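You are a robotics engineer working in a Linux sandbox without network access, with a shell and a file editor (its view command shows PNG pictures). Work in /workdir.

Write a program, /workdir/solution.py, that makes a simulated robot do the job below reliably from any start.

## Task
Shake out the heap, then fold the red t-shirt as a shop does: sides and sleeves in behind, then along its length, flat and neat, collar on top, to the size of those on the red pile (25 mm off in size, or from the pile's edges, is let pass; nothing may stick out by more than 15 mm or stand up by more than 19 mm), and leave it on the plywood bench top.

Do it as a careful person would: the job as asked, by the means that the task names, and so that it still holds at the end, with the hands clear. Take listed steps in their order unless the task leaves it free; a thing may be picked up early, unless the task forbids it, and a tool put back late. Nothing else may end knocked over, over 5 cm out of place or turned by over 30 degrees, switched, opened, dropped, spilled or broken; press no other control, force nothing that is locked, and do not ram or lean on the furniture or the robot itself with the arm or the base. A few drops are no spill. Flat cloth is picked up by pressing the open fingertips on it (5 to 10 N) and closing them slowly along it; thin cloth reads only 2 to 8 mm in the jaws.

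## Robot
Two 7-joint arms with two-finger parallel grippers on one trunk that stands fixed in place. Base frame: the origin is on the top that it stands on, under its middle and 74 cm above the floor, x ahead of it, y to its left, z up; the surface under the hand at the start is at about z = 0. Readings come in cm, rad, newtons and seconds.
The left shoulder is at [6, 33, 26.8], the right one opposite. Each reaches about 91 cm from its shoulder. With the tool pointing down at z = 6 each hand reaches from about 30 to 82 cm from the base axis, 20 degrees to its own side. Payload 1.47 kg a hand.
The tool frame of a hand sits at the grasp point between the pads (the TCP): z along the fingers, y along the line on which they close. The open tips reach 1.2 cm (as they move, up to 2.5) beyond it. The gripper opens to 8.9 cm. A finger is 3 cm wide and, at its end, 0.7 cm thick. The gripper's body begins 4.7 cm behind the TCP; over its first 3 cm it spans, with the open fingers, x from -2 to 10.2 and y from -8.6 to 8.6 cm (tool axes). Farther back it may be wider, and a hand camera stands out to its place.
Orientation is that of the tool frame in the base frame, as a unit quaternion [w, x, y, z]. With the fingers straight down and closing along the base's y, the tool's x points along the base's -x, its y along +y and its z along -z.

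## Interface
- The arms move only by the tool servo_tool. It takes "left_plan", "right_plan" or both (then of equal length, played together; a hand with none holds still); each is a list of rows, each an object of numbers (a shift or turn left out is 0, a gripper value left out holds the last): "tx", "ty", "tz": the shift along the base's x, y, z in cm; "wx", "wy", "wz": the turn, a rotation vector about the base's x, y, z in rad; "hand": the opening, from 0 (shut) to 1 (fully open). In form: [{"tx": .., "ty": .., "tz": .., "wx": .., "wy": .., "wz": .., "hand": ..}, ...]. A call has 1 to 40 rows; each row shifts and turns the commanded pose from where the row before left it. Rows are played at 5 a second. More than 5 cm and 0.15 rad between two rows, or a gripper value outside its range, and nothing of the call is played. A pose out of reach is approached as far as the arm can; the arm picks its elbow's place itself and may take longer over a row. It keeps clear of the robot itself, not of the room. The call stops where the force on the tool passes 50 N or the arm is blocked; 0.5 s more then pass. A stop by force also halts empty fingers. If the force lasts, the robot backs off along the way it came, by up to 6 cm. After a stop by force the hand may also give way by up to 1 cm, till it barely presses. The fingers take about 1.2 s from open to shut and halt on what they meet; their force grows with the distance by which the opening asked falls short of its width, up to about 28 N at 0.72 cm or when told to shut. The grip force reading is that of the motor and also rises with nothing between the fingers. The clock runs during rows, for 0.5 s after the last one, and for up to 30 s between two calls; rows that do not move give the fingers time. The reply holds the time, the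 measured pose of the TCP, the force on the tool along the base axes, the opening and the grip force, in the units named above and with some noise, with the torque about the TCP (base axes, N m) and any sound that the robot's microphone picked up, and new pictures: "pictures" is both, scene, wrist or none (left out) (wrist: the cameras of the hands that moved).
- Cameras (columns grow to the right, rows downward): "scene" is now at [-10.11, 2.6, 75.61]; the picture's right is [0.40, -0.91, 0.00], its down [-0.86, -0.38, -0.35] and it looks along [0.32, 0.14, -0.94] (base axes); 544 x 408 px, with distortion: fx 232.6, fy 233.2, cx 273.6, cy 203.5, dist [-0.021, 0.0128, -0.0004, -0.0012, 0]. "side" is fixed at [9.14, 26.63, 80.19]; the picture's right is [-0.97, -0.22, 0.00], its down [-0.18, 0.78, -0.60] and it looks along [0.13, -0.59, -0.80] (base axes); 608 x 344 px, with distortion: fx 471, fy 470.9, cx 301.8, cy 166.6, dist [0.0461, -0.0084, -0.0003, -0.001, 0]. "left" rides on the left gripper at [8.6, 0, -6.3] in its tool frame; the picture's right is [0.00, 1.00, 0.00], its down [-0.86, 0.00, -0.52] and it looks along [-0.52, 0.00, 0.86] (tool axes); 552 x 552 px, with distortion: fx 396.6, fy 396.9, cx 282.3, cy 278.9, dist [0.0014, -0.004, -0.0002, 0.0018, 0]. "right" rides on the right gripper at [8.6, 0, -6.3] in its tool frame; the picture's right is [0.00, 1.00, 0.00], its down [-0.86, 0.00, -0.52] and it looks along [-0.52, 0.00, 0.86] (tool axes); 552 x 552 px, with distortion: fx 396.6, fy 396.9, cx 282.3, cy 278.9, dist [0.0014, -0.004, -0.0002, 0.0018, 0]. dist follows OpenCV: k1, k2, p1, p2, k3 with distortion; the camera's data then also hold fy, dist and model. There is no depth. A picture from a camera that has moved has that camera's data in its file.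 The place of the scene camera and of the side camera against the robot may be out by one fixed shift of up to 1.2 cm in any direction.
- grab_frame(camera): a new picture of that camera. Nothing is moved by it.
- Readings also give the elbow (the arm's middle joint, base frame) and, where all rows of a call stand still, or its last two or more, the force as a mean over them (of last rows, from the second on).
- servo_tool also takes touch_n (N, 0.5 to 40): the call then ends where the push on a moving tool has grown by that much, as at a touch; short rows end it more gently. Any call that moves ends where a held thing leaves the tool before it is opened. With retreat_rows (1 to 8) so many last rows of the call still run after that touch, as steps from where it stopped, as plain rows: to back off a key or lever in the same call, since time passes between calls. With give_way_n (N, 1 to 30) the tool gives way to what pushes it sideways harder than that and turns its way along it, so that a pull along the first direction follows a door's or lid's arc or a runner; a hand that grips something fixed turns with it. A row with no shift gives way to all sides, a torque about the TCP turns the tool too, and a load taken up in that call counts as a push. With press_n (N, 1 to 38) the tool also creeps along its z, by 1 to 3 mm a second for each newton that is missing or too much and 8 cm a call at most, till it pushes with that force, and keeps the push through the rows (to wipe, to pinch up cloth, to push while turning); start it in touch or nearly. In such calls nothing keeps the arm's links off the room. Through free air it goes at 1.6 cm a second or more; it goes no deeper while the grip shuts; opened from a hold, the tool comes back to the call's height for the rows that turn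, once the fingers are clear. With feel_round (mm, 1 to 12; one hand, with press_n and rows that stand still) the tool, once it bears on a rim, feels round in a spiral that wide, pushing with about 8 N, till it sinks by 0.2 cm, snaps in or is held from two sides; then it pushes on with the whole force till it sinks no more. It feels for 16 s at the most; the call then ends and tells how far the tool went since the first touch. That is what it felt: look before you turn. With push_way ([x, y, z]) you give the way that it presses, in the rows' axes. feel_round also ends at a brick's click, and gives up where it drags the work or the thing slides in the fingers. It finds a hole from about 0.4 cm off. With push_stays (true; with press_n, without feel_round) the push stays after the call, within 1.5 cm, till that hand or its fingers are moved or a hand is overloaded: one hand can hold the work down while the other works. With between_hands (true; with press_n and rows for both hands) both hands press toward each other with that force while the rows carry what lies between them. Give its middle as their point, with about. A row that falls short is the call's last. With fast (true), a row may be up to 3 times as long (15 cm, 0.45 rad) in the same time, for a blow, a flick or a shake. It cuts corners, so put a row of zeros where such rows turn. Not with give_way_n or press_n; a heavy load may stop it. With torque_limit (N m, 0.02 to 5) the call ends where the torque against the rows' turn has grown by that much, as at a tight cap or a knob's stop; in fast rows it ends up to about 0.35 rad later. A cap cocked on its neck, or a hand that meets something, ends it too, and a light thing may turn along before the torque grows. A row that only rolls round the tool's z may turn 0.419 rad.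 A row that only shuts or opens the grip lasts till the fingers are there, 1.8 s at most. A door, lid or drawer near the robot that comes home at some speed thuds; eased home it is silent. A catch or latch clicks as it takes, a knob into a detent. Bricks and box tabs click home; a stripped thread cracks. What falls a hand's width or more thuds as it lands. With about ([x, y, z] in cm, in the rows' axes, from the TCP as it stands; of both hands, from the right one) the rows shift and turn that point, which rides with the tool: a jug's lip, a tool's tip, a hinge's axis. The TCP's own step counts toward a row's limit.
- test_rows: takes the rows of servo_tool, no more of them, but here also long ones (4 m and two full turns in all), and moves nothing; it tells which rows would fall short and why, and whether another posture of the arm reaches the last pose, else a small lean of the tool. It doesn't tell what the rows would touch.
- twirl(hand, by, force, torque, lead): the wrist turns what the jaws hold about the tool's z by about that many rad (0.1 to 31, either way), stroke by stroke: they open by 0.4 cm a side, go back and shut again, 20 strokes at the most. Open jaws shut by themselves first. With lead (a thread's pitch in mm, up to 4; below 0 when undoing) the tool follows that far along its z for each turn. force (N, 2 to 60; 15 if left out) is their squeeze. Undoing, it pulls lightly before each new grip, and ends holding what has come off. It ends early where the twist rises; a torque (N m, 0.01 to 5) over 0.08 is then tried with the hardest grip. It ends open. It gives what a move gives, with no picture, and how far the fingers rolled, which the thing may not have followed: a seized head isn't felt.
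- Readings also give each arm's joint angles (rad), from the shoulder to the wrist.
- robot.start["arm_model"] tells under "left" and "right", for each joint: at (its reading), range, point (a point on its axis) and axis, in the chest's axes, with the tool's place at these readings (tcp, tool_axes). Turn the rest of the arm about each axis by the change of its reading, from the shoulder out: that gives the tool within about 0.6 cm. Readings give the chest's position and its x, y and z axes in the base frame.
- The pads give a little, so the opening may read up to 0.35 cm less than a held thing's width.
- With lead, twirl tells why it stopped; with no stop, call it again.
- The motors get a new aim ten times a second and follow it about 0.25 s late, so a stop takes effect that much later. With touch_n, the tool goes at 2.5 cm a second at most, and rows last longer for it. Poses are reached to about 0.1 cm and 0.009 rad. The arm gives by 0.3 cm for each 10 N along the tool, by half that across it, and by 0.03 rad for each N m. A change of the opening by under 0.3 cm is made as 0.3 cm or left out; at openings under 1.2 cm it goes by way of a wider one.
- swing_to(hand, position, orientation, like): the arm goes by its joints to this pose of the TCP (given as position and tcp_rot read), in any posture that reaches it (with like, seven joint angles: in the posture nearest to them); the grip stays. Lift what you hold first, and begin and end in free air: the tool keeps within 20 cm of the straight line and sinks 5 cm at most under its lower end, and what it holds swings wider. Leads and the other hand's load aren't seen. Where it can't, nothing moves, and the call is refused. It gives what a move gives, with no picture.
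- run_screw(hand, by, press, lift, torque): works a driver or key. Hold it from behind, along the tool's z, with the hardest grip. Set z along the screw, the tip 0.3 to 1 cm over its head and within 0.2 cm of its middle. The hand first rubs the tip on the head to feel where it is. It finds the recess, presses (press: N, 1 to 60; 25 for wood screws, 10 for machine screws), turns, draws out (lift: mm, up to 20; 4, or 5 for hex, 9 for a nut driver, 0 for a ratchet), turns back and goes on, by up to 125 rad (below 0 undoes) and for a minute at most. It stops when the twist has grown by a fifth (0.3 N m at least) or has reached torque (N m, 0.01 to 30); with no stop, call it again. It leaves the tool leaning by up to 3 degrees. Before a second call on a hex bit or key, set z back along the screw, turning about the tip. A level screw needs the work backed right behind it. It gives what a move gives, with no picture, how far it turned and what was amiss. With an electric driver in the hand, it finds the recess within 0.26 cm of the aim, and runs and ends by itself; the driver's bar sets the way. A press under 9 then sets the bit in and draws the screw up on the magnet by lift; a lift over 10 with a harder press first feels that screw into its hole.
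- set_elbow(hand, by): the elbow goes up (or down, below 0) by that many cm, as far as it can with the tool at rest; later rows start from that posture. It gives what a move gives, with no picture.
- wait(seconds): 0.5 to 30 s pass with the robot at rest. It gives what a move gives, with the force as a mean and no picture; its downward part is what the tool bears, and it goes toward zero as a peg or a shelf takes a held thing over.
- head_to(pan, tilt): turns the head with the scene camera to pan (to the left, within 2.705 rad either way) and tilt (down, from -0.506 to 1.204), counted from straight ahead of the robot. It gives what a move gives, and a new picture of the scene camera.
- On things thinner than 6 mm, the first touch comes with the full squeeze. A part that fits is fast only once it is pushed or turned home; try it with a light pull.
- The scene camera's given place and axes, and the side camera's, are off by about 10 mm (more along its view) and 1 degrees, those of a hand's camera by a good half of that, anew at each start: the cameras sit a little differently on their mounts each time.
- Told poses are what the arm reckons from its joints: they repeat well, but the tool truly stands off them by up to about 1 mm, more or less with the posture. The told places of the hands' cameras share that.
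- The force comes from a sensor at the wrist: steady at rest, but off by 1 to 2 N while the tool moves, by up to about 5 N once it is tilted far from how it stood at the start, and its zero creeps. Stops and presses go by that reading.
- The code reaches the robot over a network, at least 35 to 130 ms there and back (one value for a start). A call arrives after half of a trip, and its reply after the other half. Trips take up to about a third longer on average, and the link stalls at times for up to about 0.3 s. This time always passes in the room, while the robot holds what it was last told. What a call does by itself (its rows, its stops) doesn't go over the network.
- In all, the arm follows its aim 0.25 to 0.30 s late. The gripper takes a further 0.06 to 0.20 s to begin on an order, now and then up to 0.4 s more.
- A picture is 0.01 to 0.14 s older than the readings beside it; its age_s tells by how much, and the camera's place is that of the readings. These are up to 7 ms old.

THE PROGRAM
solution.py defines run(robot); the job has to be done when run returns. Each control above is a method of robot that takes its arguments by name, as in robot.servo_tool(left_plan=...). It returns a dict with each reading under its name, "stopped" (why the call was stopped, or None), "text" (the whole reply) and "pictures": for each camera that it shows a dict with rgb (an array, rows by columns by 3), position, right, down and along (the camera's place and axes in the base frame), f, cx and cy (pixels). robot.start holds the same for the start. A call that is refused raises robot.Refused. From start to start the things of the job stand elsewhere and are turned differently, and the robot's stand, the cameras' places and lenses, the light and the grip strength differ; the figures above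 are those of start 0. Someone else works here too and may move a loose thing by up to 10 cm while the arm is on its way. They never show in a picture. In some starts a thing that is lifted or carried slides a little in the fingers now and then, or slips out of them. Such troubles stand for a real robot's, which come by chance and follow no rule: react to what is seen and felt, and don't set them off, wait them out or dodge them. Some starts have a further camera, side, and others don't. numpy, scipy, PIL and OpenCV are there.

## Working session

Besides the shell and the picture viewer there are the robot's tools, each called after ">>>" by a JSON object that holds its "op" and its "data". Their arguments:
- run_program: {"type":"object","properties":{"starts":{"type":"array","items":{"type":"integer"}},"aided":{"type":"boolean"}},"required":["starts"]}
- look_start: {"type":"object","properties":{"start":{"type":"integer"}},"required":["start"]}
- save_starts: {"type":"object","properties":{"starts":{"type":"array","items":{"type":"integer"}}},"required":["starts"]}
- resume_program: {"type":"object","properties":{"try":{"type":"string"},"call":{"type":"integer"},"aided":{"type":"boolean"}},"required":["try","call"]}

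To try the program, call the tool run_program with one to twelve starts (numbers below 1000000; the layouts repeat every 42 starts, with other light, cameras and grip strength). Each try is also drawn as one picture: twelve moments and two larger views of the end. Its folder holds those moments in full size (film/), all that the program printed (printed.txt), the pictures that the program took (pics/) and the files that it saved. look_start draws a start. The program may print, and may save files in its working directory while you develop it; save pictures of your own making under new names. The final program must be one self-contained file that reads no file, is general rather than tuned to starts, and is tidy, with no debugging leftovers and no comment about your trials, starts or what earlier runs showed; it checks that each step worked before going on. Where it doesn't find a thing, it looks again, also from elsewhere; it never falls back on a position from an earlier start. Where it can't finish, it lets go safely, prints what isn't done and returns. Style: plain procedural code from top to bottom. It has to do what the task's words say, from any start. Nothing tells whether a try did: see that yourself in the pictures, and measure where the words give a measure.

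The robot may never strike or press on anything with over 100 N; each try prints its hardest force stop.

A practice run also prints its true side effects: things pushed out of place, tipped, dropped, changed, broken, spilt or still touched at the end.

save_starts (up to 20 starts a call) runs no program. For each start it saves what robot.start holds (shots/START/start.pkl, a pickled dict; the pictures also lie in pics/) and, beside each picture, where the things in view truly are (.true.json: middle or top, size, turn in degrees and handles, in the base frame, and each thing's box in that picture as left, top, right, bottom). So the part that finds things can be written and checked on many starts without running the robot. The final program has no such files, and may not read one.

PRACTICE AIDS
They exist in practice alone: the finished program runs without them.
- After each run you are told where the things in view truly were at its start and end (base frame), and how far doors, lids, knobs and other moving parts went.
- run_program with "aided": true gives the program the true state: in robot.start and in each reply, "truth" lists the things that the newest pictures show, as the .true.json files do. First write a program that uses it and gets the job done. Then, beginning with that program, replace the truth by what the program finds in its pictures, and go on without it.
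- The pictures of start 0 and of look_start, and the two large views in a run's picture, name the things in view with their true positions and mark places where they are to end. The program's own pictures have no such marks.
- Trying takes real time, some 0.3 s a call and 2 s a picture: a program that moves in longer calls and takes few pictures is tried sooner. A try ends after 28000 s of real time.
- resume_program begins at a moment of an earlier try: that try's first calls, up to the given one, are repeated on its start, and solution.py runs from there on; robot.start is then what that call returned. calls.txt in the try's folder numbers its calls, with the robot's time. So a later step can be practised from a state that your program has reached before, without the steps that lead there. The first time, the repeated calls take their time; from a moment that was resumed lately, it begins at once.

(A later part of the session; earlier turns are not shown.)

View /workdir/dev/t.png

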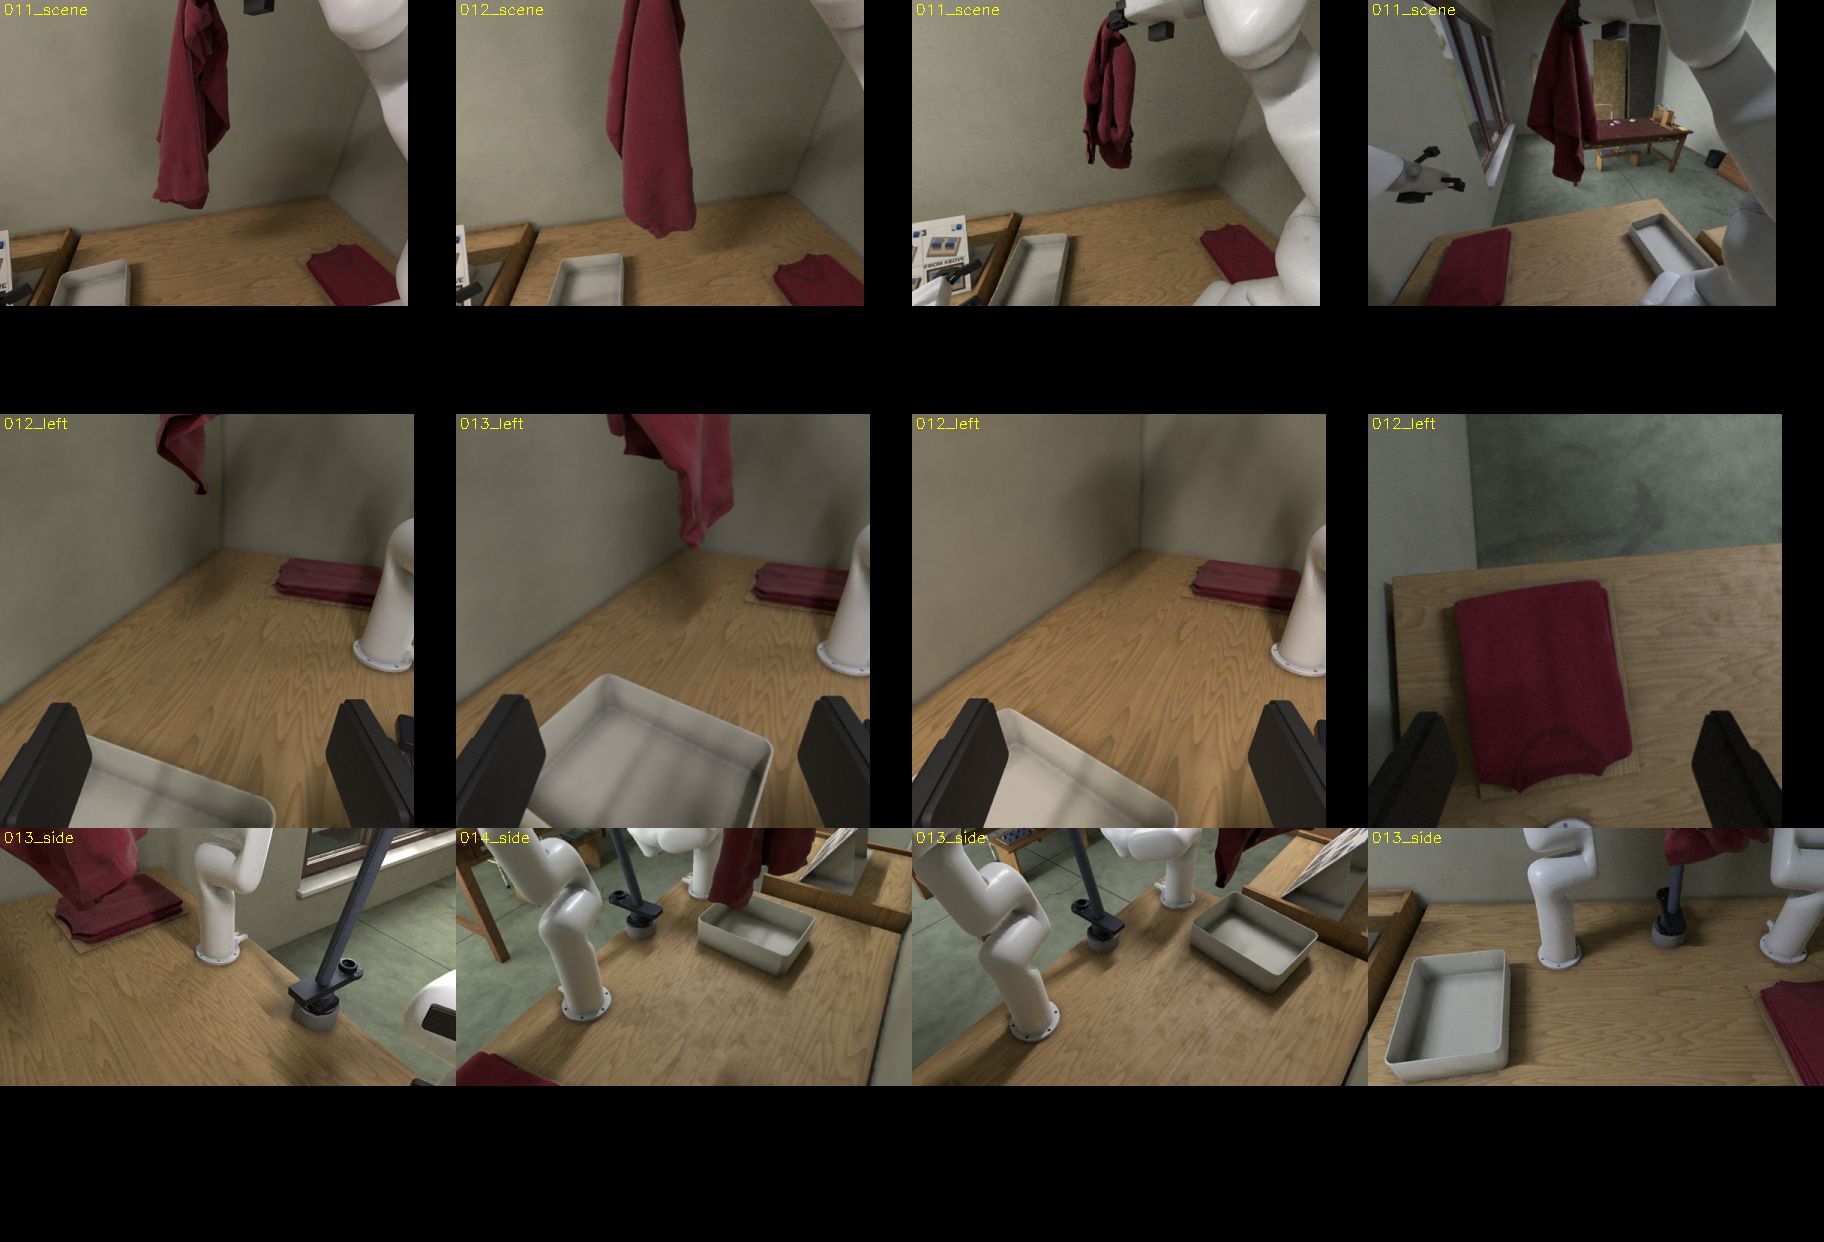

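```bash
cd /workdir; cat > dev/base.py <<'E'
import time
import numpy as np
import cv2
from scipy.spatial.transform import Rotation as Rot

R0 = np.diag([-1.0, 1.0, -1.0])
S = {'cmd': {}}
OTHER = {'left': 'right', 'right': 'left'}
SIDE = {'left': 1, 'right': -1}
np.set_printoptions(suppress=True, precision=1, linewidth=200)

def log(*a):
    with open('log.txt', 'a') as f:
        print(*a, file=f)

def rot_of(q):
    return Rot.from_quat([q[1], q[2], q[3], q[0]]).as_matrix()

def quat_of(R):
    x, y, z, w = Rot.from_matrix(R).as_quat()
    return [float(w), float(x), float(y), float(z)]

def rodr(axis, a):
    x, y, z = axis
    K = np.array([[0, -z, y], [z, 0, -x], [-y, x, 0]])
    return np.eye(3) + np.sin(a) * K + (1 - np.cos(a)) * K @ K

def rz(d): return rodr((0, 0, 1), np.radians(d))
def ry(d): return rodr((0, 1, 0), np.radians(d))
def rx(d): return rodr((1, 0, 0), np.radians(d))

def tool(yaw=0, tilt=0, roll=0):
    return rz(yaw) @ ry(-tilt) @ rz(roll + 180) @ R0

def heading(h, p):
    return np.degrees(np.arctan2(p[1] - 33 * SIDE[h], p[0] - 6))

def shirt(r):
    t = [x for x in r.get('truth', []) if x['name'] == 'red t-shirt']
    return t[0] if t else None

def note(r, tag=''):
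    S['r'] = r
    S['n'] = S.get('n', -1) + 1
    t = time.time()
    log(f"#{S['n']} [{t-S.setdefault('t0',t):5.0f}] {r['clock']} {tag} {r['stopped'] or ''}")
    for h in ('left', 'right'):
        if S.get('last' + h) is None or np.abs(np.r_[r[h + '_joint angles'], r[h + '_grip_width']] - S['last' + h]).max() > 0.01:
            log(f"    {h[0]} {r[h+'_position']} F {r.get(h+'_mean force', r[h+'_wrist_force'])} w {r[h+'_grip_width']} q {[round(v,2) for v in r[h+'_joint angles']]} el {[round(v) for v in r[h+'_elbow']]}")
        S['last' + h] = np.r_[r[h + '_joint angles'], r[h + '_grip_width']]
    sh = shirt(r)
    if sh and r.get('pictures'): log('    T', sh['own_corners'], 'neck', sh['neck'], 'open', sh['lies_open'], 'top', sh['top_z'])
    return r

def pose(h):
    r = S['r']
    return np.array(r[h + '_position']), rot_of(r[h + '_tcp_rot'])

def fk(h, q):
    m = S['model'][h]
    R, t = np.eye(3), np.array([0, 0, 26.8])
    pts, axes = [], []
    for k in range(7):
        p, a = np.array(m['point'][k]), np.array(m['axis'][k])
        a = a / np.linalg.norm(a)
        pts.append(R @ p + t); axes.append(R @ a)
        Q = rodr(a, q[k] - m['at'][k])
        t = t + R @ (p - Q @ p); R = R @ Q
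    return R @ np.array(m['tcp']) + t, R @ np.array(m['tool_axes']).T, np.array(pts), np.array(axes)

def ik(h, p, R, q0=None):
    m = S['model'][h]
    lim = np.array(m['range'])
    sgn = m['axis'][0][2]
    if q0 is None:
        d = np.array(p) - 24.65 * R[:, 2] - np.array(m['point'][0])
        q0 = np.array([sgn * np.arctan2(d[1], d[0]), 0, 0, 1.6, 0, 1.0, 0])
        Q = fk(h, q0)[1].T @ R
        q0[6] = sgn * np.arctan2(Q[1, 0] - Q[0, 1], Q[0, 0] + Q[1, 1])
    q = np.array(q0, float)
    for it in range(60):
        pp, RR, pts, axes = fk(h, q)
        e = np.r_[np.array(p) - pp, 30 * Rot.from_matrix(R @ RR.T).as_rotvec()]
        if np.linalg.norm(e) < 0.03 and it > 8: break
        J = np.r_[np.cross(axes, pp - pts).T, 30 * axes.T]
        Ji = J.T @ np.linalg.inv(J @ J.T + 4 * np.eye(6))
        pull = np.zeros(7); pull[2] = -0.3 * q[2] if it < 30 else 0
        dq = Ji @ e + (np.eye(7) - np.linalg.pinv(J) @ J) @ pull
        q = np.clip(q + dq * min(1, 0.4 / (np.abs(dq).max() + 1e-9)), lim[:, 0] + 0.03, lim[:, 1] - 0.03)
    return q, float(np.linalg.norm(e))

def swing(h, p, R, tag='swing'):
    q, err = ik(h, p, R)
    return note(S['robot'].swing_to(hand=h, position=[float(v) for v in p], orientation=quat_of(R), like=[float(v) for v in q]), tag)

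def go(*legs, tag='go', step=9.0, turn=0.3, **kw):
    """legs: dicts with left/right=(p, R), left_hand/right_hand, rows"""
    hands = [h for h in ('left', 'right') if any(h in l or h + '_hand' in l for l in legs)]
    at = {h: pose(h) for h in hands}
    plans = {h: [] for h in hands}
    for l in legs:
        goal, n = {}, l.get('rows', 1)
        for h in hands:
            p, R = l.get(h, (None, None))
            goal[h] = (at[h][0] if p is None else np.array(p, float), at[h][1] if R is None else R)
            n = max(n, int(np.ceil(np.linalg.norm(goal[h][0] - at[h][0]) / l.get('step', step))), int(np.ceil(Rot.from_matrix(goal[h][1] @ at[h][1].T).magnitude() / turn)))
        for h in hands:
            d = (goal[h][0] - at[h][0]) / n
            w = Rot.from_matrix(goal[h][1] @ at[h][1].T).as_rotvec() / n
            row = {k: float(v) for k, v in zip(('tx', 'ty', 'tz', 'wx', 'wy', 'wz'), np.r_[d, w])}
            if h + '_hand' in l: row['hand'] = float(l[h + '_hand'])
            plans[h] += [dict(row) for _ in range(n)]
        at = goal
    big = any(np.linalg.norm([r['tx'], r['ty'], r['tz']]) > 4.99 or np.linalg.norm([r['wx'], r['wy'], r['wz']]) > 0.149 for h in hands for r in plans[h])
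    if big: kw['fast'] = True
    return note(S['robot'].servo_tool(**{h + '_plan': plans[h] for h in hands}, **kw), tag)

def snap(cam):
    r = S['robot'].grab_frame(camera=cam)
    S['n'] += 1
    sh = shirt(r)
    if sh: log('    T', cam, sh['own_corners'], 'neck', sh['neck'], 'open', sh['lies_open'])
    return r['pictures'][cam]

def kmat(c):
    return np.array([[c['f'], 0, c['cx']], [0, c.get('fy', c['f']), c['cy']], [0, 0, 1.0]])

def axes_of(c):
    return np.array([c['right'], c['down'], c['along']], float)

def project(c, P):
    X = (np.asarray(P, float) - c['position']) @ axes_of(c).T
    z = np.maximum(X[..., 2], 1e-3)
    x, y = X[..., 0] / z, X[..., 1] / z
    k1, k2, p1, p2, k3 = c['dist']
    r2 = np.minimum(x * x + y * y, 4.0)
    g = 1 + r2 * (k1 + r2 * (k2 + r2 * k3))
    return np.stack([c['f'] * (x * g + 2 * p1 * x * y + p2 * (r2 + 2 * x * x)) + c['cx'], c['fy'] * (y * g + p1 * (r2 + 2 * y * y) + 2 * p2 * x * y) + c['cy']], -1)

def rays(c, uv):
    n = cv2.undistortPoints(np.asarray(uv, float).reshape(-1, 1, 2), kmat(c), np.array(c['dist'], float)).reshape(-1, 2)
    return np.c_[n, np.ones(len(n))] @ axes_of(c)

def on_plane(c, uv, z=0.3):
    d = rays(c, uv)
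    return c['position'] + d * ((z - c['position'][2]) / np.minimum(d[:, 2], -1e-3))[:, None]

def redness(rgb):
    im = cv2.GaussianBlur(rgb.astype(np.float32), (0, 0), 0.8) + 4
    return np.log(im[..., 0] / im[..., 1]) + 0.55 * np.log(im[..., 2] / im[..., 1])

def red_mask(rgb):
    m = (redness(rgb) > 0.4).astype(np.uint8)
    m = cv2.morphologyEx(m, cv2.MORPH_OPEN, np.ones((3, 3), np.uint8))
    return cv2.morphologyEx(m, cv2.MORPH_CLOSE, np.ones((5, 5), np.uint8))

def blob_near(m, uv, least=150):
    n, lab, st, _ = cv2.connectedComponentsWithStats(m)
    v, u = np.nonzero(np.isin(lab, [k for k in range(1, n) if st[k, 4] >= least]))
    if not len(u): return None
    k = np.argmin((u - uv[0]) ** 2 + (v - uv[1]) ** 2)
    return (lab == lab[v[k], u[k]]).astype(np.uint8)

def pixels(m):
    v, u = np.nonzero(m)
    return np.c_[u, v].astype(float)

def tip_reach(w):
    return np.sqrt(30.25 - (w / 2 - 0.89) ** 2) - 3.0
E
cat > dev/e3.py <<'E'
def hang_pose(h, x, y):
    for z in range(94, 60, -2):
        for tilt in (80, 90):
            R = tool(heading(h, (x, y)), tilt)
            q, e = ik(h, (x, y, z), R)
            if e < 0.2 and q[3] > 0.55: return np.array([x, y, z], float), R

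def high_pose(h, p):
    for tilt in range(10, 91, 10):
        R = tool(heading(h, p), tilt)
        q, e = ik(h, p, R)
        if e < 0.2 and q[3] > 0.75 and q[5] < 2.0: break
    return np.array(p, float), R

def lowest(c, x, y, z):
    m = blob_near(red_mask(c['rgb']), project(c, (x, y, z)))
    d = rays(c, pixels(m))
    P = c['position'] + d * ((x - c['position'][0]) / d[:, 0])[:, None]
    return P[np.argmin(P[:, 2])]

def trailing_tip(c, near, inset=2.5):
    m = blob_near(red_mask(c['rgb']), project(c, near))
    P = on_plane(c, pixels(m), 0.6)[:, :2]
    tip = P[np.argmin(P[:, 0])]
    tip = P[(P[:, 0] < tip[0] + 0.5) & (np.linalg.norm(P - tip, axis=1) < 3)].mean(0)
    d = P[np.linalg.norm(P - tip, axis=1) < 6].mean(0) - tip
    d /= np.linalg.norm(d)
    return tip + inset * d, d

def pinch_rot(h, p, close_deg):
    best = None
    for yaw in (close_deg - 90, close_deg + 90):
        for tilt in (0, 15, -15, 30, -30):
            R = tool(yaw, tilt)
            q, e = ik(h, (p[0], p[1], 2.3), R)
            cost = 50 * (e > 0.2) + abs(tilt) / 10 + abs(q[6]) + 5 * (q[3] > 3.0) + 5 * (q[3] < 0.5)
            if best is None or cost < best[0]: best = cost, R
    return best[1]

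def pinch(h, p, R, w=5.0):
    z = -R[2, 2] * tip_reach(w) + 1.5 * abs(R[2, 0])
    at = np.r_[p[:2] - tip_reach(w) * R[:2, 2], z]
    go({h: (at + [0, 0, 5], R), h + '_hand': w / 8.88}, {h: (at + [0, 0, 0.4], R), 'rows': 2}, tag='down')
    rows = [{}, {}] + [{'hand': float(v)} for v in np.linspace(w / 8.88, 0, 7)[1:]] + [{}]
    return note(S['robot'].servo_tool(**{h + '_plan': rows}, press_n=7), 'pinch')

def look_pose(h, p, z=22):
    yaw = heading(h, p)
    R = tool(yaw, 15)
    return np.array([p[0], p[1], z]), R

def run(robot):
    S['robot'] = robot; S['model'] = robot.start['arm_model']
    note(robot.start)
    sh = shirt(robot.start)
    bench = [x for x in robot.start['truth'] if x['name'].startswith('plywood')][0]['top']
    y0 = 12.0 if bench[1] > 15 else -12.0
    X = 28.0
    wait = {h: (np.array([38, 30 * SIDE[h], 30.0]), tool(-20 * SIDE[h], 0)) for h in SIDE}
    for h in SIDE: swing(h, *wait[h])
    note(robot.head_to(pan=0.0, tilt=0.85), 'head')
    c = np.array(sh['centre'])
    h = 'right' if c[1] < 0 else 'left'
    go({h: ((c[0], c[1], sh['top_z'] + 8), tool(heading(h, c))), h + '_hand': 0.55}, {h: ((c[0], c[1], sh['top_z'] - 2.0), None), 'step': 4})
    go({h + '_hand': 0}, tag='shut')
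    for k in range(3):
        p, R = hang_pose(h, X, y0)
        legs = [{h: high_pose(h, (X + 4, y0, 45)), OTHER[h]: wait[OTHER[h]], OTHER[h] + '_hand': 0.56}, {h: (p, R)}, {'rows': 2}]
        r = go(*legs, pictures='scene', tag='hang')
        low = lowest(r['pictures']['scene'], X, y0, 60)
        length = p[2] - low[2]
        log('low', low, 'length', length)
        r = go({h: high_pose(h, (X + 3, y0, length - 1))}, {h: high_pose(h, (X + 27, y0, length - 17)), 'step': 5}, pictures='scene', tag='trail')
        g, d = trailing_tip(r['pictures']['scene'], (X + 15, y0, 0))
        o = OTHER[h]
        r = go({o: look_pose(o, g - [3, 0])}, pictures='wrist', tag='look')
        g2, d = trailing_tip(r['pictures'][o], np.r_[g, 0])
        log('tip scene', g, 'wrist', g2, d)
        R = pinch_rot(o, g2, np.degrees(np.arctan2(d[1], d[0])) + 90)
        pinch(o, g2, R)
        if k == 2: break
        go({o: (pose(o)[0] + [0, 0, 8], None), h + '_hand': 0.56, 'rows': 4}, tag='let go', pictures='wrist')
        p = pose(h)[0]
        go({h: high_pose(h, (45, 30 * SIDE[h], max(p[2], 35)))}, tag='away')
        h = o
    span = length - 12
    go({h: high_pose(h, (42, SIDE[h] * 25, 62)), o: high_pose(o, (38, SIDE[o] * 15, 35))},
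       {a: ((40, SIDE[a] * span / 2, 66), tool(-30 * SIDE[a], 45)) for a in SIDE}, tag='both up', pictures='scene')
    note(robot.head_to(pan=0.0, tilt=0.6), 'head')
    go({a: ((40, SIDE[a] * (span / 2 + 10), 66), None) for a in SIDE}, step=0.5, touch_n=3, tag='stretch', pictures='both')
    note(robot.wait(seconds=0.5), 'wait')
    log(S['r']['text'])
E
cat dev/base.py dev/e3.py > solution.py
cat > dev/t1.py <<'E'
import pickle
exec(open('solution.py').read())
s=pickle.load(open('shots/1/start.pkl','rb')); S['model']=s['arm_model']
np.set_printoptions(suppress=True,precision=2)
def show(h,p,R):
    q,e=ik(h,p,R); print(h,np.array(p),'tilt',round(np.degrees(np.arccos(-R[2,2]))),q,round(e,2),fk(h,q)[2][3])
for h in SIDE:
    show(h,np.array([38, 30 * SIDE[h], 30.0]), tool(-20 * SIDE[h], 0))
    show(h,*hang_pose(h,28,-12))
    for p in [(32,-12,45),(31,-12,80),(31,-12,50),(55,-12,65),(55,-12,30),(45,30*SIDE[h],65),(45,30*SIDE[h],35),(42,25*SIDE[h],62),(38,15*SIDE[h],35)]: show(h,*high_pose(h,p))
    show(h,*look_pose(h,(25,-12)))
    show(h,(28,-12,2.3),pinch_rot(h,(28,-12),90))
    for y in (25,35,45): show(h,(40,SIDE[h]*y,66),tool(-30*SIDE[h],45))
E
python3 dev/t1.py
```

```text
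left [38. 30. 30.] tilt 0 [ 0.09 -0.54 -0.    2.33  0.    1.35 -0.26] 0.0 [-4.53 33.98 54.63]
left [ 28. -12.  92.] tilt 90 [ 1.12 -0.03 -0.    0.89  0.    0.71  0.  ] 0.0 [ 7.95 29.01 56.24]
left [ 32. -12.  45.] tilt 10 [1.05 0.07 0.   1.36 0.   1.53 0.  ] 0.0 [ 9.66 26.67 55.66]
left [ 31. -12.  80.] tilt 70 [ 1.06 -0.15 -0.    1.16  0.    0.91  0.  ] 0.0 [ 6.37 32.33 56.56]
left [ 31. -12.  50.] tilt 10 [1.06 0.15 0.   1.11 0.   1.71 0.  ] 0.0 [10.63 24.66 55.  ]
left [ 55. -12.  65.] tilt 60 [0.74 0.17 0.   1.15 0.   0.77 0.  ] 0.0 [13.41 26.19 54.82]
left [ 55. -12.  30.] tilt 10 [0.74 0.55 0.   1.13 0.   1.29 0.  ] 0.0 [20.63 19.56 48.97]
left [45. 30. 65.] tilt 20 [ 0.08 -0.04 -0.    0.84  0.    1.99  0.  ] 0.0 [10.17 32.68 56.27]
left [45. 30. 35.] tilt 10 [ 0.08 -0.44 -0.    2.16  0.    1.24  0.  ] 0.0 [-1.67 33.59 55.56]
left [42. 25. 62.] tilt 20 [ 0.22 -0.25 -0.    1.21  0.    1.84  0.  ] 0.0 [ 3.85 33.48 56.49]
left [38. 15. 35.] tilt 10 [ 0.51 -0.52 -0.    2.22  0.    1.26  0.  ] 0.0 [-2.75 37.92 54.83]
left [ 25 -12  22] tilt 15 [ 1.17 -0.1  -0.    2.26  0.    0.72  0.  ] 0.0 [ 6.91 30.84 56.48]
left [ 28.  -12.    2.3] tilt 0 [1.12 0.43 0.   2.12 0.   0.59 1.12] 0.0 [13.49 17.67 51.19]
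left [40 25 66] tilt 45 [ 0.01 -0.59 -0.01  1.61  0.36  1.42 -0.45] 0.0 [-6.04 33.14 54.03]
left [40 35 66] tilt 45 [-0.47 -0.51 -0.03  1.52  0.63  1.64 -0.81] 0.0 [-2.78 28.72 54.92]
left [40 45 66] tilt 45 [-0.81 -0.32 -0.04  1.34  0.79  1.83 -1.05] 0.0 [ 3.   30.15 56.28]
right [ 38. -30.  30.] tilt 0 [ 0.09 -0.54  0.    2.33  0.    1.35 -0.26] 0.0 [ -4.52 -34.    54.63]
right [ 28. -12.  94.] tilt 80 [ 0.76 -0.26  0.    0.69 -0.    1.31  0.  ] 0.0 [  4.19 -34.74  56.46]
right [ 32. -12.  45.] tilt 10 [ 0.68 -0.55  0.    1.95  0.    1.57  0.  ] 0.0 [ -2.38 -39.78  54.55]
right [ 31. -12.  80.] tilt 50 [ 0.7  -0.23  0.    0.76 -0.    1.74  0.  ] 0.0 [  4.79 -34.03  56.53]
right [ 31. -12.  50.] tilt 10 [ 0.7  -0.5   0.    1.75  0.    1.71  0.  ] 0.0 [ -1.12 -39.    55.08]
right [ 55. -12.  65.] tilt 40 [ 0.4  -0.01  0.    1.09 -0.    1.36  0.  ] 0.0 [ 10.6  -31.04  56.15]
right [ 55. -12.  30.] tilt 10 [0.4  0.04 0.   1.83 0.   1.09 0.  ] 0.0 [ 12.03 -30.43  55.84]
right [ 45. -30.  65.] tilt 20 [ 0.08 -0.03  0.    0.84  0.    1.99  0.  ] 0.0 [ 10.23 -32.68  56.27]
right [ 45. -30.  35.] tilt 10 [ 0.08 -0.44  0.    2.16  0.    1.24  0.  ] 0.0 [ -1.65 -33.6   55.56]
right [ 42. -25.  62.] tilt 20 [ 0.22 -0.25  0.    1.21  0.    1.84  0.  ] 0.0 [  3.88 -33.48  56.49]
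right [ 38. -15.  35.] tilt 10 [ 0.51 -0.52  0.    2.22  0.    1.26  0.  ] 0.0 [ -2.73 -37.92  54.83]
right [ 25 -12  22] tilt 15 [ 0.84 -0.92  0.    2.85  0.    0.95  0.  ] 0.0 [ -7.53 -47.97  48.68]
right [ 28.  -12.    2.3] tilt 0 [ 0.76 -0.06  0.    2.84 -0.    0.36  0.76] 0.0 [  8.6  -30.53  56.35]
right [ 40 -25  66] tilt 45 [ 0.01 -0.59 -0.01  1.61  0.36  1.42 -0.45] 0.0 [ -6.02 -33.15  54.03]
right [ 40 -35  66] tilt 45 [-0.47 -0.51 -0.03  1.52  0.63  1.64 -0.81] 0.0 [ -2.77 -28.74  54.93]
right [ 40 -45  66] tilt 45 [-0.81 -0.32 -0.04  1.34  0.79  1.83 -1.05] 0.0 [  3.01 -30.18  56.28]
```

```bash
cd /workdir; sed -i 's|(40, SIDE\[a\] \* span / 2, 66)|(40, y0 * 0.6 + SIDE[a] * span / 2, 66)|; s|(40, SIDE\[a\] \* (span / 2 + 10), 66)|(40, y0 * 0.6 + SIDE[a] * (span / 2 + 10), 66)|' dev/e3.py; cat dev/base.py dev/e3.py > solution.py
cat > dev/mock0.py <<'E'
import pickle, os, copy, sys
src=open('solution.py').read(); os.chdir('/tmp')
exec(src)
class M:
    class Refused(Exception): pass
    def __init__(s,i):
        s.start=pickle.load(open(f'/workdir/shots/{i}/start.pkl','rb'))
        import json; s.start['truth']=json.load(open(f'/workdir/shots/{i}/pics/000_scene.true.json'))['things']
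        s.r=copy.deepcopy(s.start)
        for p in s.r['pictures'].values(): p['rgb'][200:300,230:300]=(100,20,30)
    def out(s): return copy.deepcopy(s.r)
    def swing_to(s,hand,position,orientation,like=None):
        s.r[hand+'_position']=position; s.r[hand+'_tcp_rot']=orientation; return s.out()
    def head_to(s,**k): return s.out()
    def wait(s,**k): return s.out()
    def grab_frame(s,camera): return s.out()
    def servo_tool(s,left_plan=None,right_plan=None,fast=False,**k):
        for h,pl in (('left',left_plan),('right',right_plan)):
            if pl is None: continue
            assert 1<=len(pl)<=40,len(pl)
            p=np.array(s.r[h+'_position']);R=rot_of(s.r[h+'_tcp_rot'])
            for row in pl:
                d=np.array([row.get(a,0) for a in('tx','ty','tz')]);w=np.array([row.get(a,0) for a in('wx','wy','wz')])
                assert np.linalg.norm(d)<=(15 if fast else 5) and np.linalg.norm(w)<=(.45 if fast else .15)
                p=p+d;R=Rot.from_rotvec(w).as_matrix()@R
            s.r[h+'_position']=list(p.round(2));s.r[h+'_tcp_rot']=quat_of(R)
        print(len(pl or left_plan),end=' ')
        return s.out()
run(M(int(sys.argv[1])))
E
python3 dev/mock0.py 1
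```

```text
7 1 12 Traceback (most recent call last):
  File "/workdir/dev/mock0.py", line 29, in <module>
    run(M(int(sys.argv[1])))
    ~~~^^^^^^^^^^^^^^^^^^^^^
  File "<string>", line 242, in run
  File "<string>", line 116, in go
  File "/workdir/dev/mock0.py", line 20, in servo_tool
    assert 1<=len(pl)<=40,len(pl)
           ^^^^^^^^^^^^^^
AssertionError: 94
```

```bash
cd /workdir; sed -i 's|^run(M(int|_l=lowest;_t=trailing_tip\ndef lowest(*a): _l(*a); return np.array([28,-12,8.])\ndef trailing_tip(*a): _t(*a); return np.array([30,-12.]),np.array([1,0.])\nrun(M(int|' dev/mock0.py; python3 dev/mock0.py 1; python3 dev/mock0.py 11
```

```text
7 1 12 8 5 6 9 4 3 13 8 3 5 9 4 5 13 8 5 6 9 9 20 6 1 12 8 3 5 9 4 3 13 8 5 6 9 4 5 13 8 3 5 9 8 20 
```

>>> {"op": "run_program", "data": {"starts": [1,2,3,13,5,11,16,19], "aided": true}}

```text
start 1: the program ran to its end; ended at 80 s after 28 calls; force stops 0; side effects: stage tee is still touched; picture: runs/007_start1/film.png
truly, at the start (base frame, cm): plywood bench top top [34.0, -27.0, 0.0], turned -90.0 degrees; red t-shirt middle [18.7, -10.4, 4.6], its own corners (two of the hem, then the upper outer ends) [[8.8, -6.1, 0.2], [12.0, -8.0, 0.2], [9.0, -14.3, 3.0], [9.1, -13.0, 0.4]], the middle of its top edge [24.5, -12.5, 7.9], 13% lying open; folded red t-shirt middle [21.9, -69.8, 3.7], turned -84.0 degrees; folded red t-shirt middle [23.3, -68.7, 1.7], turned -87.0 degrees; shirt board middle [22.5, -69.4, 0.4], turned -85.0 degrees; washing basket middle [34.3, 27.9, 4.3], turned -176.0 degrees
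truly, at the end (base frame, cm): plywood bench top top [34.0, -27.0, 0.0], turned -90.0 degrees; red t-shirt middle [43.2, 0.6, 56.9], its own corners (two of the hem, then the upper outer ends) [[45.6, 23.6, 46.9], [46.4, -4.8, 28.9], [39.2, -37.5, 62.6], [40.6, 24.2, 55.0]], the middle of its top edge [43.2, -9.3, 44.2], 12% lying open

start 2: the program ran to its end; ended at 80 s after 28 calls; force stops 0; side effects: stage tee is still touched; picture: runs/007_start2/film.png
truly, at the start (base frame, cm): plywood bench top top [34.0, -27.0, 0.0], turned -90.0 degrees; red t-shirt middle [19.4, -11.6, 4.6], its own corners (two of the hem, then the upper outer ends) [[29.2, -15.9, 0.2], [26.0, -14.0, 0.2], [29.0, -7.7, 3.0], [28.9, -9.0, 0.4]], the middle of its top edge [13.5, -9.5, 7.9], 12% lying open; washing basket middle [33.4, 15.3, 4.3], turned 176.0 degrees; folded red t-shirt middle [16.5, -68.6, 3.7], turned -83.0 degrees; folded red t-shirt middle [18.0, -67.3, 1.7], turned -86.0 degrees; shirt board middle [17.2, -68.1, 0.4], turned -84.0 degrees
truly, at the end (base frame, cm): plywood bench top top [34.0, -27.0, 0.0], turned -90.0 degrees; red t-shirt middle [43.1, -5.8, 52.9], its own corners (two of the hem, then the upper outer ends) [[43.5, -26.6, 20.7], [42.2, 17.4, 22.0], [41.2, 21.6, 60.9], [43.0, -38.1, 65.3]], the middle of its top edge [40.7, -2.9, 64.3], 12% lying open

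start 3: the program ran to its end; ended at 82 s after 28 calls; force stops 0; side effects: stage tee is still touched; picture: runs/007_start3/film.png
truly, at the start (base frame, cm): plywood bench top top [34.0, -27.0, 0.0], turned -90.0 degrees; red t-shirt middle [18.4, -9.5, 4.1], its own corners (two of the hem, then the upper outer ends) [[8.9, -10.8, 0.9], [19.2, -7.3, 0.1], [9.8, -20.2, 0.8], [10.9, -3.1, 0.1]], the middle of its top edge [29.0, -12.9, 0.4], 12% lying open; washing basket middle [37.3, 26.1, 4.3], turned 173.0 degrees; folded red t-shirt middle [22.4, -69.9, 3.7], turned -86.0 degrees; folded red t-shirt middle [23.9, -69.0, 1.7], turned -89.0 degrees; shirt board middle [23.0, -69.5, 0.4], turned -87.0 degrees
truly, at the end (base frame, cm): plywood bench top top [34.0, -27.0, 0.0], turned -90.0 degrees; red t-shirt middle [44.4, -3.4, 55.1], its own corners (two of the hem, then the upper outer ends) [[43.4, 19.4, 61.0], [48.7, 18.0, 59.8], [41.6, -34.4, 63.9], [46.3, 5.8, 22.9]], the middle of its top edge [49.1, -24.2, 44.5], 15% lying open

start 13: the program ran to its end; ended at 73 s after 28 calls; force stops 0; side effects: stage tee is still touched; picture: runs/007_start13/film.png
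truly, at the start (base frame, cm): plywood bench top top [34.0, -27.0, 0.0], turned -90.0 degrees; red t-shirt middle [19.6, -12.5, 4.1], its own corners (two of the hem, then the upper outer ends) [[29.1, -11.2, 0.9], [18.8, -14.7, 0.1], [28.2, -1.8, 0.8], [27.2, -18.9, 0.1]], the middle of its top edge [9.0, -9.1, 0.4], 12% lying open; washing basket middle [31.3, 19.8, 4.3], turned -163.0 degrees; folded red t-shirt middle [23.4, -66.0, 3.7], turned -82.0 degrees; folded red t-shirt middle [24.8, -64.5, 1.7], turned -84.0 degrees; shirt board middle [24.0, -65.5, 0.4], turned -83.0 degrees
truly, at the end (base frame, cm): plywood bench top top [34.0, -27.0, 0.0], turned -90.0 degrees; red t-shirt middle [42.9, -3.5, 60.3], its own corners (two of the hem, then the upper outer ends) [[46.5, 2.1, 48.2], [41.4, 26.2, 60.9], [41.3, 25.5, 63.4], [42.4, -39.9, 62.5]], the middle of its top edge [45.6, -8.3, 52.8], 16% lying open

start 5: the program ran to its end; ended at 73 s after 28 calls; force stops 0; side effects: stage tee is still touched; picture: runs/007_start5/film.png
truly, at the start (base frame, cm): plywood bench top top [21.0, -8.0, 0.0], turned 90.0 degrees; red t-shirt middle [36.3, -24.6, 4.6], its own corners (two of the hem, then the upper outer ends) [[46.2, -28.9, 0.2], [43.0, -27.0, 0.2], [46.0, -20.7, 3.0], [45.9, -22.1, 0.4]], the middle of its top edge [30.5, -22.5, 7.9], 13% lying open; washing basket middle [26.8, -55.6, 4.3], turned 20.0 degrees
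truly, at the end (base frame, cm): plywood bench top top [21.0, -8.0, 0.0], turned 90.0 degrees; red t-shirt middle [43.7, -5.2, 49.6], its own corners (two of the hem, then the upper outer ends) [[43.9, -21.5, 13.7], [40.4, 21.0, 20.4], [43.4, 24.3, 63.5], [40.6, -32.5, 64.4]], the middle of its top edge [47.3, -9.0, 61.3], 14% lying open

start 11: the program ran to its end; ended at 82 s after 28 calls; force stops 0; side effects: stage tee is still touched; picture: runs/007_start11/film.png
truly, at the start (base frame, cm): plywood bench top top [21.0, 22.0, 0.0], turned 90.0 degrees; red t-shirt middle [36.4, 5.4, 4.6], its own corners (two of the hem, then the upper outer ends) [[46.2, 1.1, 0.2], [43.0, 3.0, 0.2], [46.0, 9.3, 3.0], [45.9, 7.9, 0.4]], the middle of its top edge [30.5, 7.5, 7.9], 13% lying open; folded red t-shirt middle [32.1, 62.0, 3.7], turned 89.0 degrees; washing basket middle [30.0, -20.6, 4.3], turned 12.0 degrees; folded red t-shirt middle [30.4, 61.7, 1.7], turned 87.0 degrees; shirt board middle [31.5, 61.6, 0.4], turned 88.0 degrees
truly, at the end (base frame, cm): plywood bench top top [21.0, 22.0, 0.0], turned 90.0 degrees; red t-shirt middle [43.1, 9.8, 48.6], its own corners (two of the hem, then the upper outer ends) [[37.5, 2.2, 34.8], [40.6, -28.0, 62.7], [46.0, -4.7, 20.0], [42.1, 41.1, 64.0]], the middle of its top edge [43.5, 29.7, 32.0], 15% lying open

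start 16: the program ran to its end; ended at 81 s after 28 calls; force stops 0; side effects: stage tee is still touched; picture: runs/007_start16/film.png
truly, at the start (base frame, cm): plywood bench top top [21.0, -8.0, 0.0], turned 90.0 degrees; red t-shirt middle [36.6, -25.5, 4.1], its own corners (two of the hem, then the upper outer ends) [[46.1, -24.2, 0.9], [35.8, -27.7, 0.1], [45.2, -14.8, 0.8], [44.1, -31.9, 0.1]], the middle of its top edge [26.0, -22.1, 0.4], 12% lying open; washing basket middle [27.7, -56.4, 4.3], turned 6.0 degrees; folded red t-shirt middle [37.4, 34.2, 3.7], turned 94.0 degrees
truly, at the end (base frame, cm): plywood bench top top [21.0, -8.0, 0.0], turned 90.0 degrees; red t-shirt middle [43.7, -40.6, 30.6], its own corners (two of the hem, then the upper outer ends) [[47.4, -43.8, 19.5], [37.3, -41.9, 1.1], [52.4, -36.1, 2.4], [42.5, -40.9, 63.0]], the middle of its top edge [43.9, -33.6, 31.6], 8% lying open

start 19: the program ran to its end; ended at 78 s after 28 calls; force stops 0; side effects: stage tee is still touched; picture: runs/007_start19/film.png
truly, at the start (base frame, cm): plywood bench top top [21.0, 22.0, 0.0], turned 90.0 degrees; red t-shirt middle [35.4, 7.5, 4.1], its own corners (two of the hem, then the upper outer ends) [[25.9, 6.2, 0.9], [36.2, 9.7, 0.1], [26.8, -3.2, 0.8], [27.9, 13.9, 0.1]], the middle of its top edge [46.0, 4.0, 0.4], 12% lying open; folded red t-shirt middle [31.8, 62.8, 3.7], turned 75.0 degrees; folded red t-shirt middle [30.4, 62.2, 1.7], turned 72.0 degrees; shirt board middle [31.1, 62.6, 0.4], turned 73.0 degrees; washing basket middle [30.4, -28.5, 4.3], turned 20.0 degrees
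truly, at the end (base frame, cm): plywood bench top top [21.0, 22.0, 0.0], turned 90.0 degrees; red t-shirt middle [43.1, 5.0, 51.6], its own corners (two of the hem, then the upper outer ends) [[46.1, 11.9, 40.0], [40.2, 41.7, 62.3], [42.9, 22.5, 23.1], [42.9, -28.5, 64.0]], the middle of its top edge [44.0, -12.9, 32.3], 14% lying open
```

```bash
cd /workdir; ls runs
```

```text
004_start11
005_start1
006_start1
006_start16
006_start2
006_start3
007_start1
007_start11
007_start13
007_start16
007_start19
007_start2
007_start3
007_start5
```

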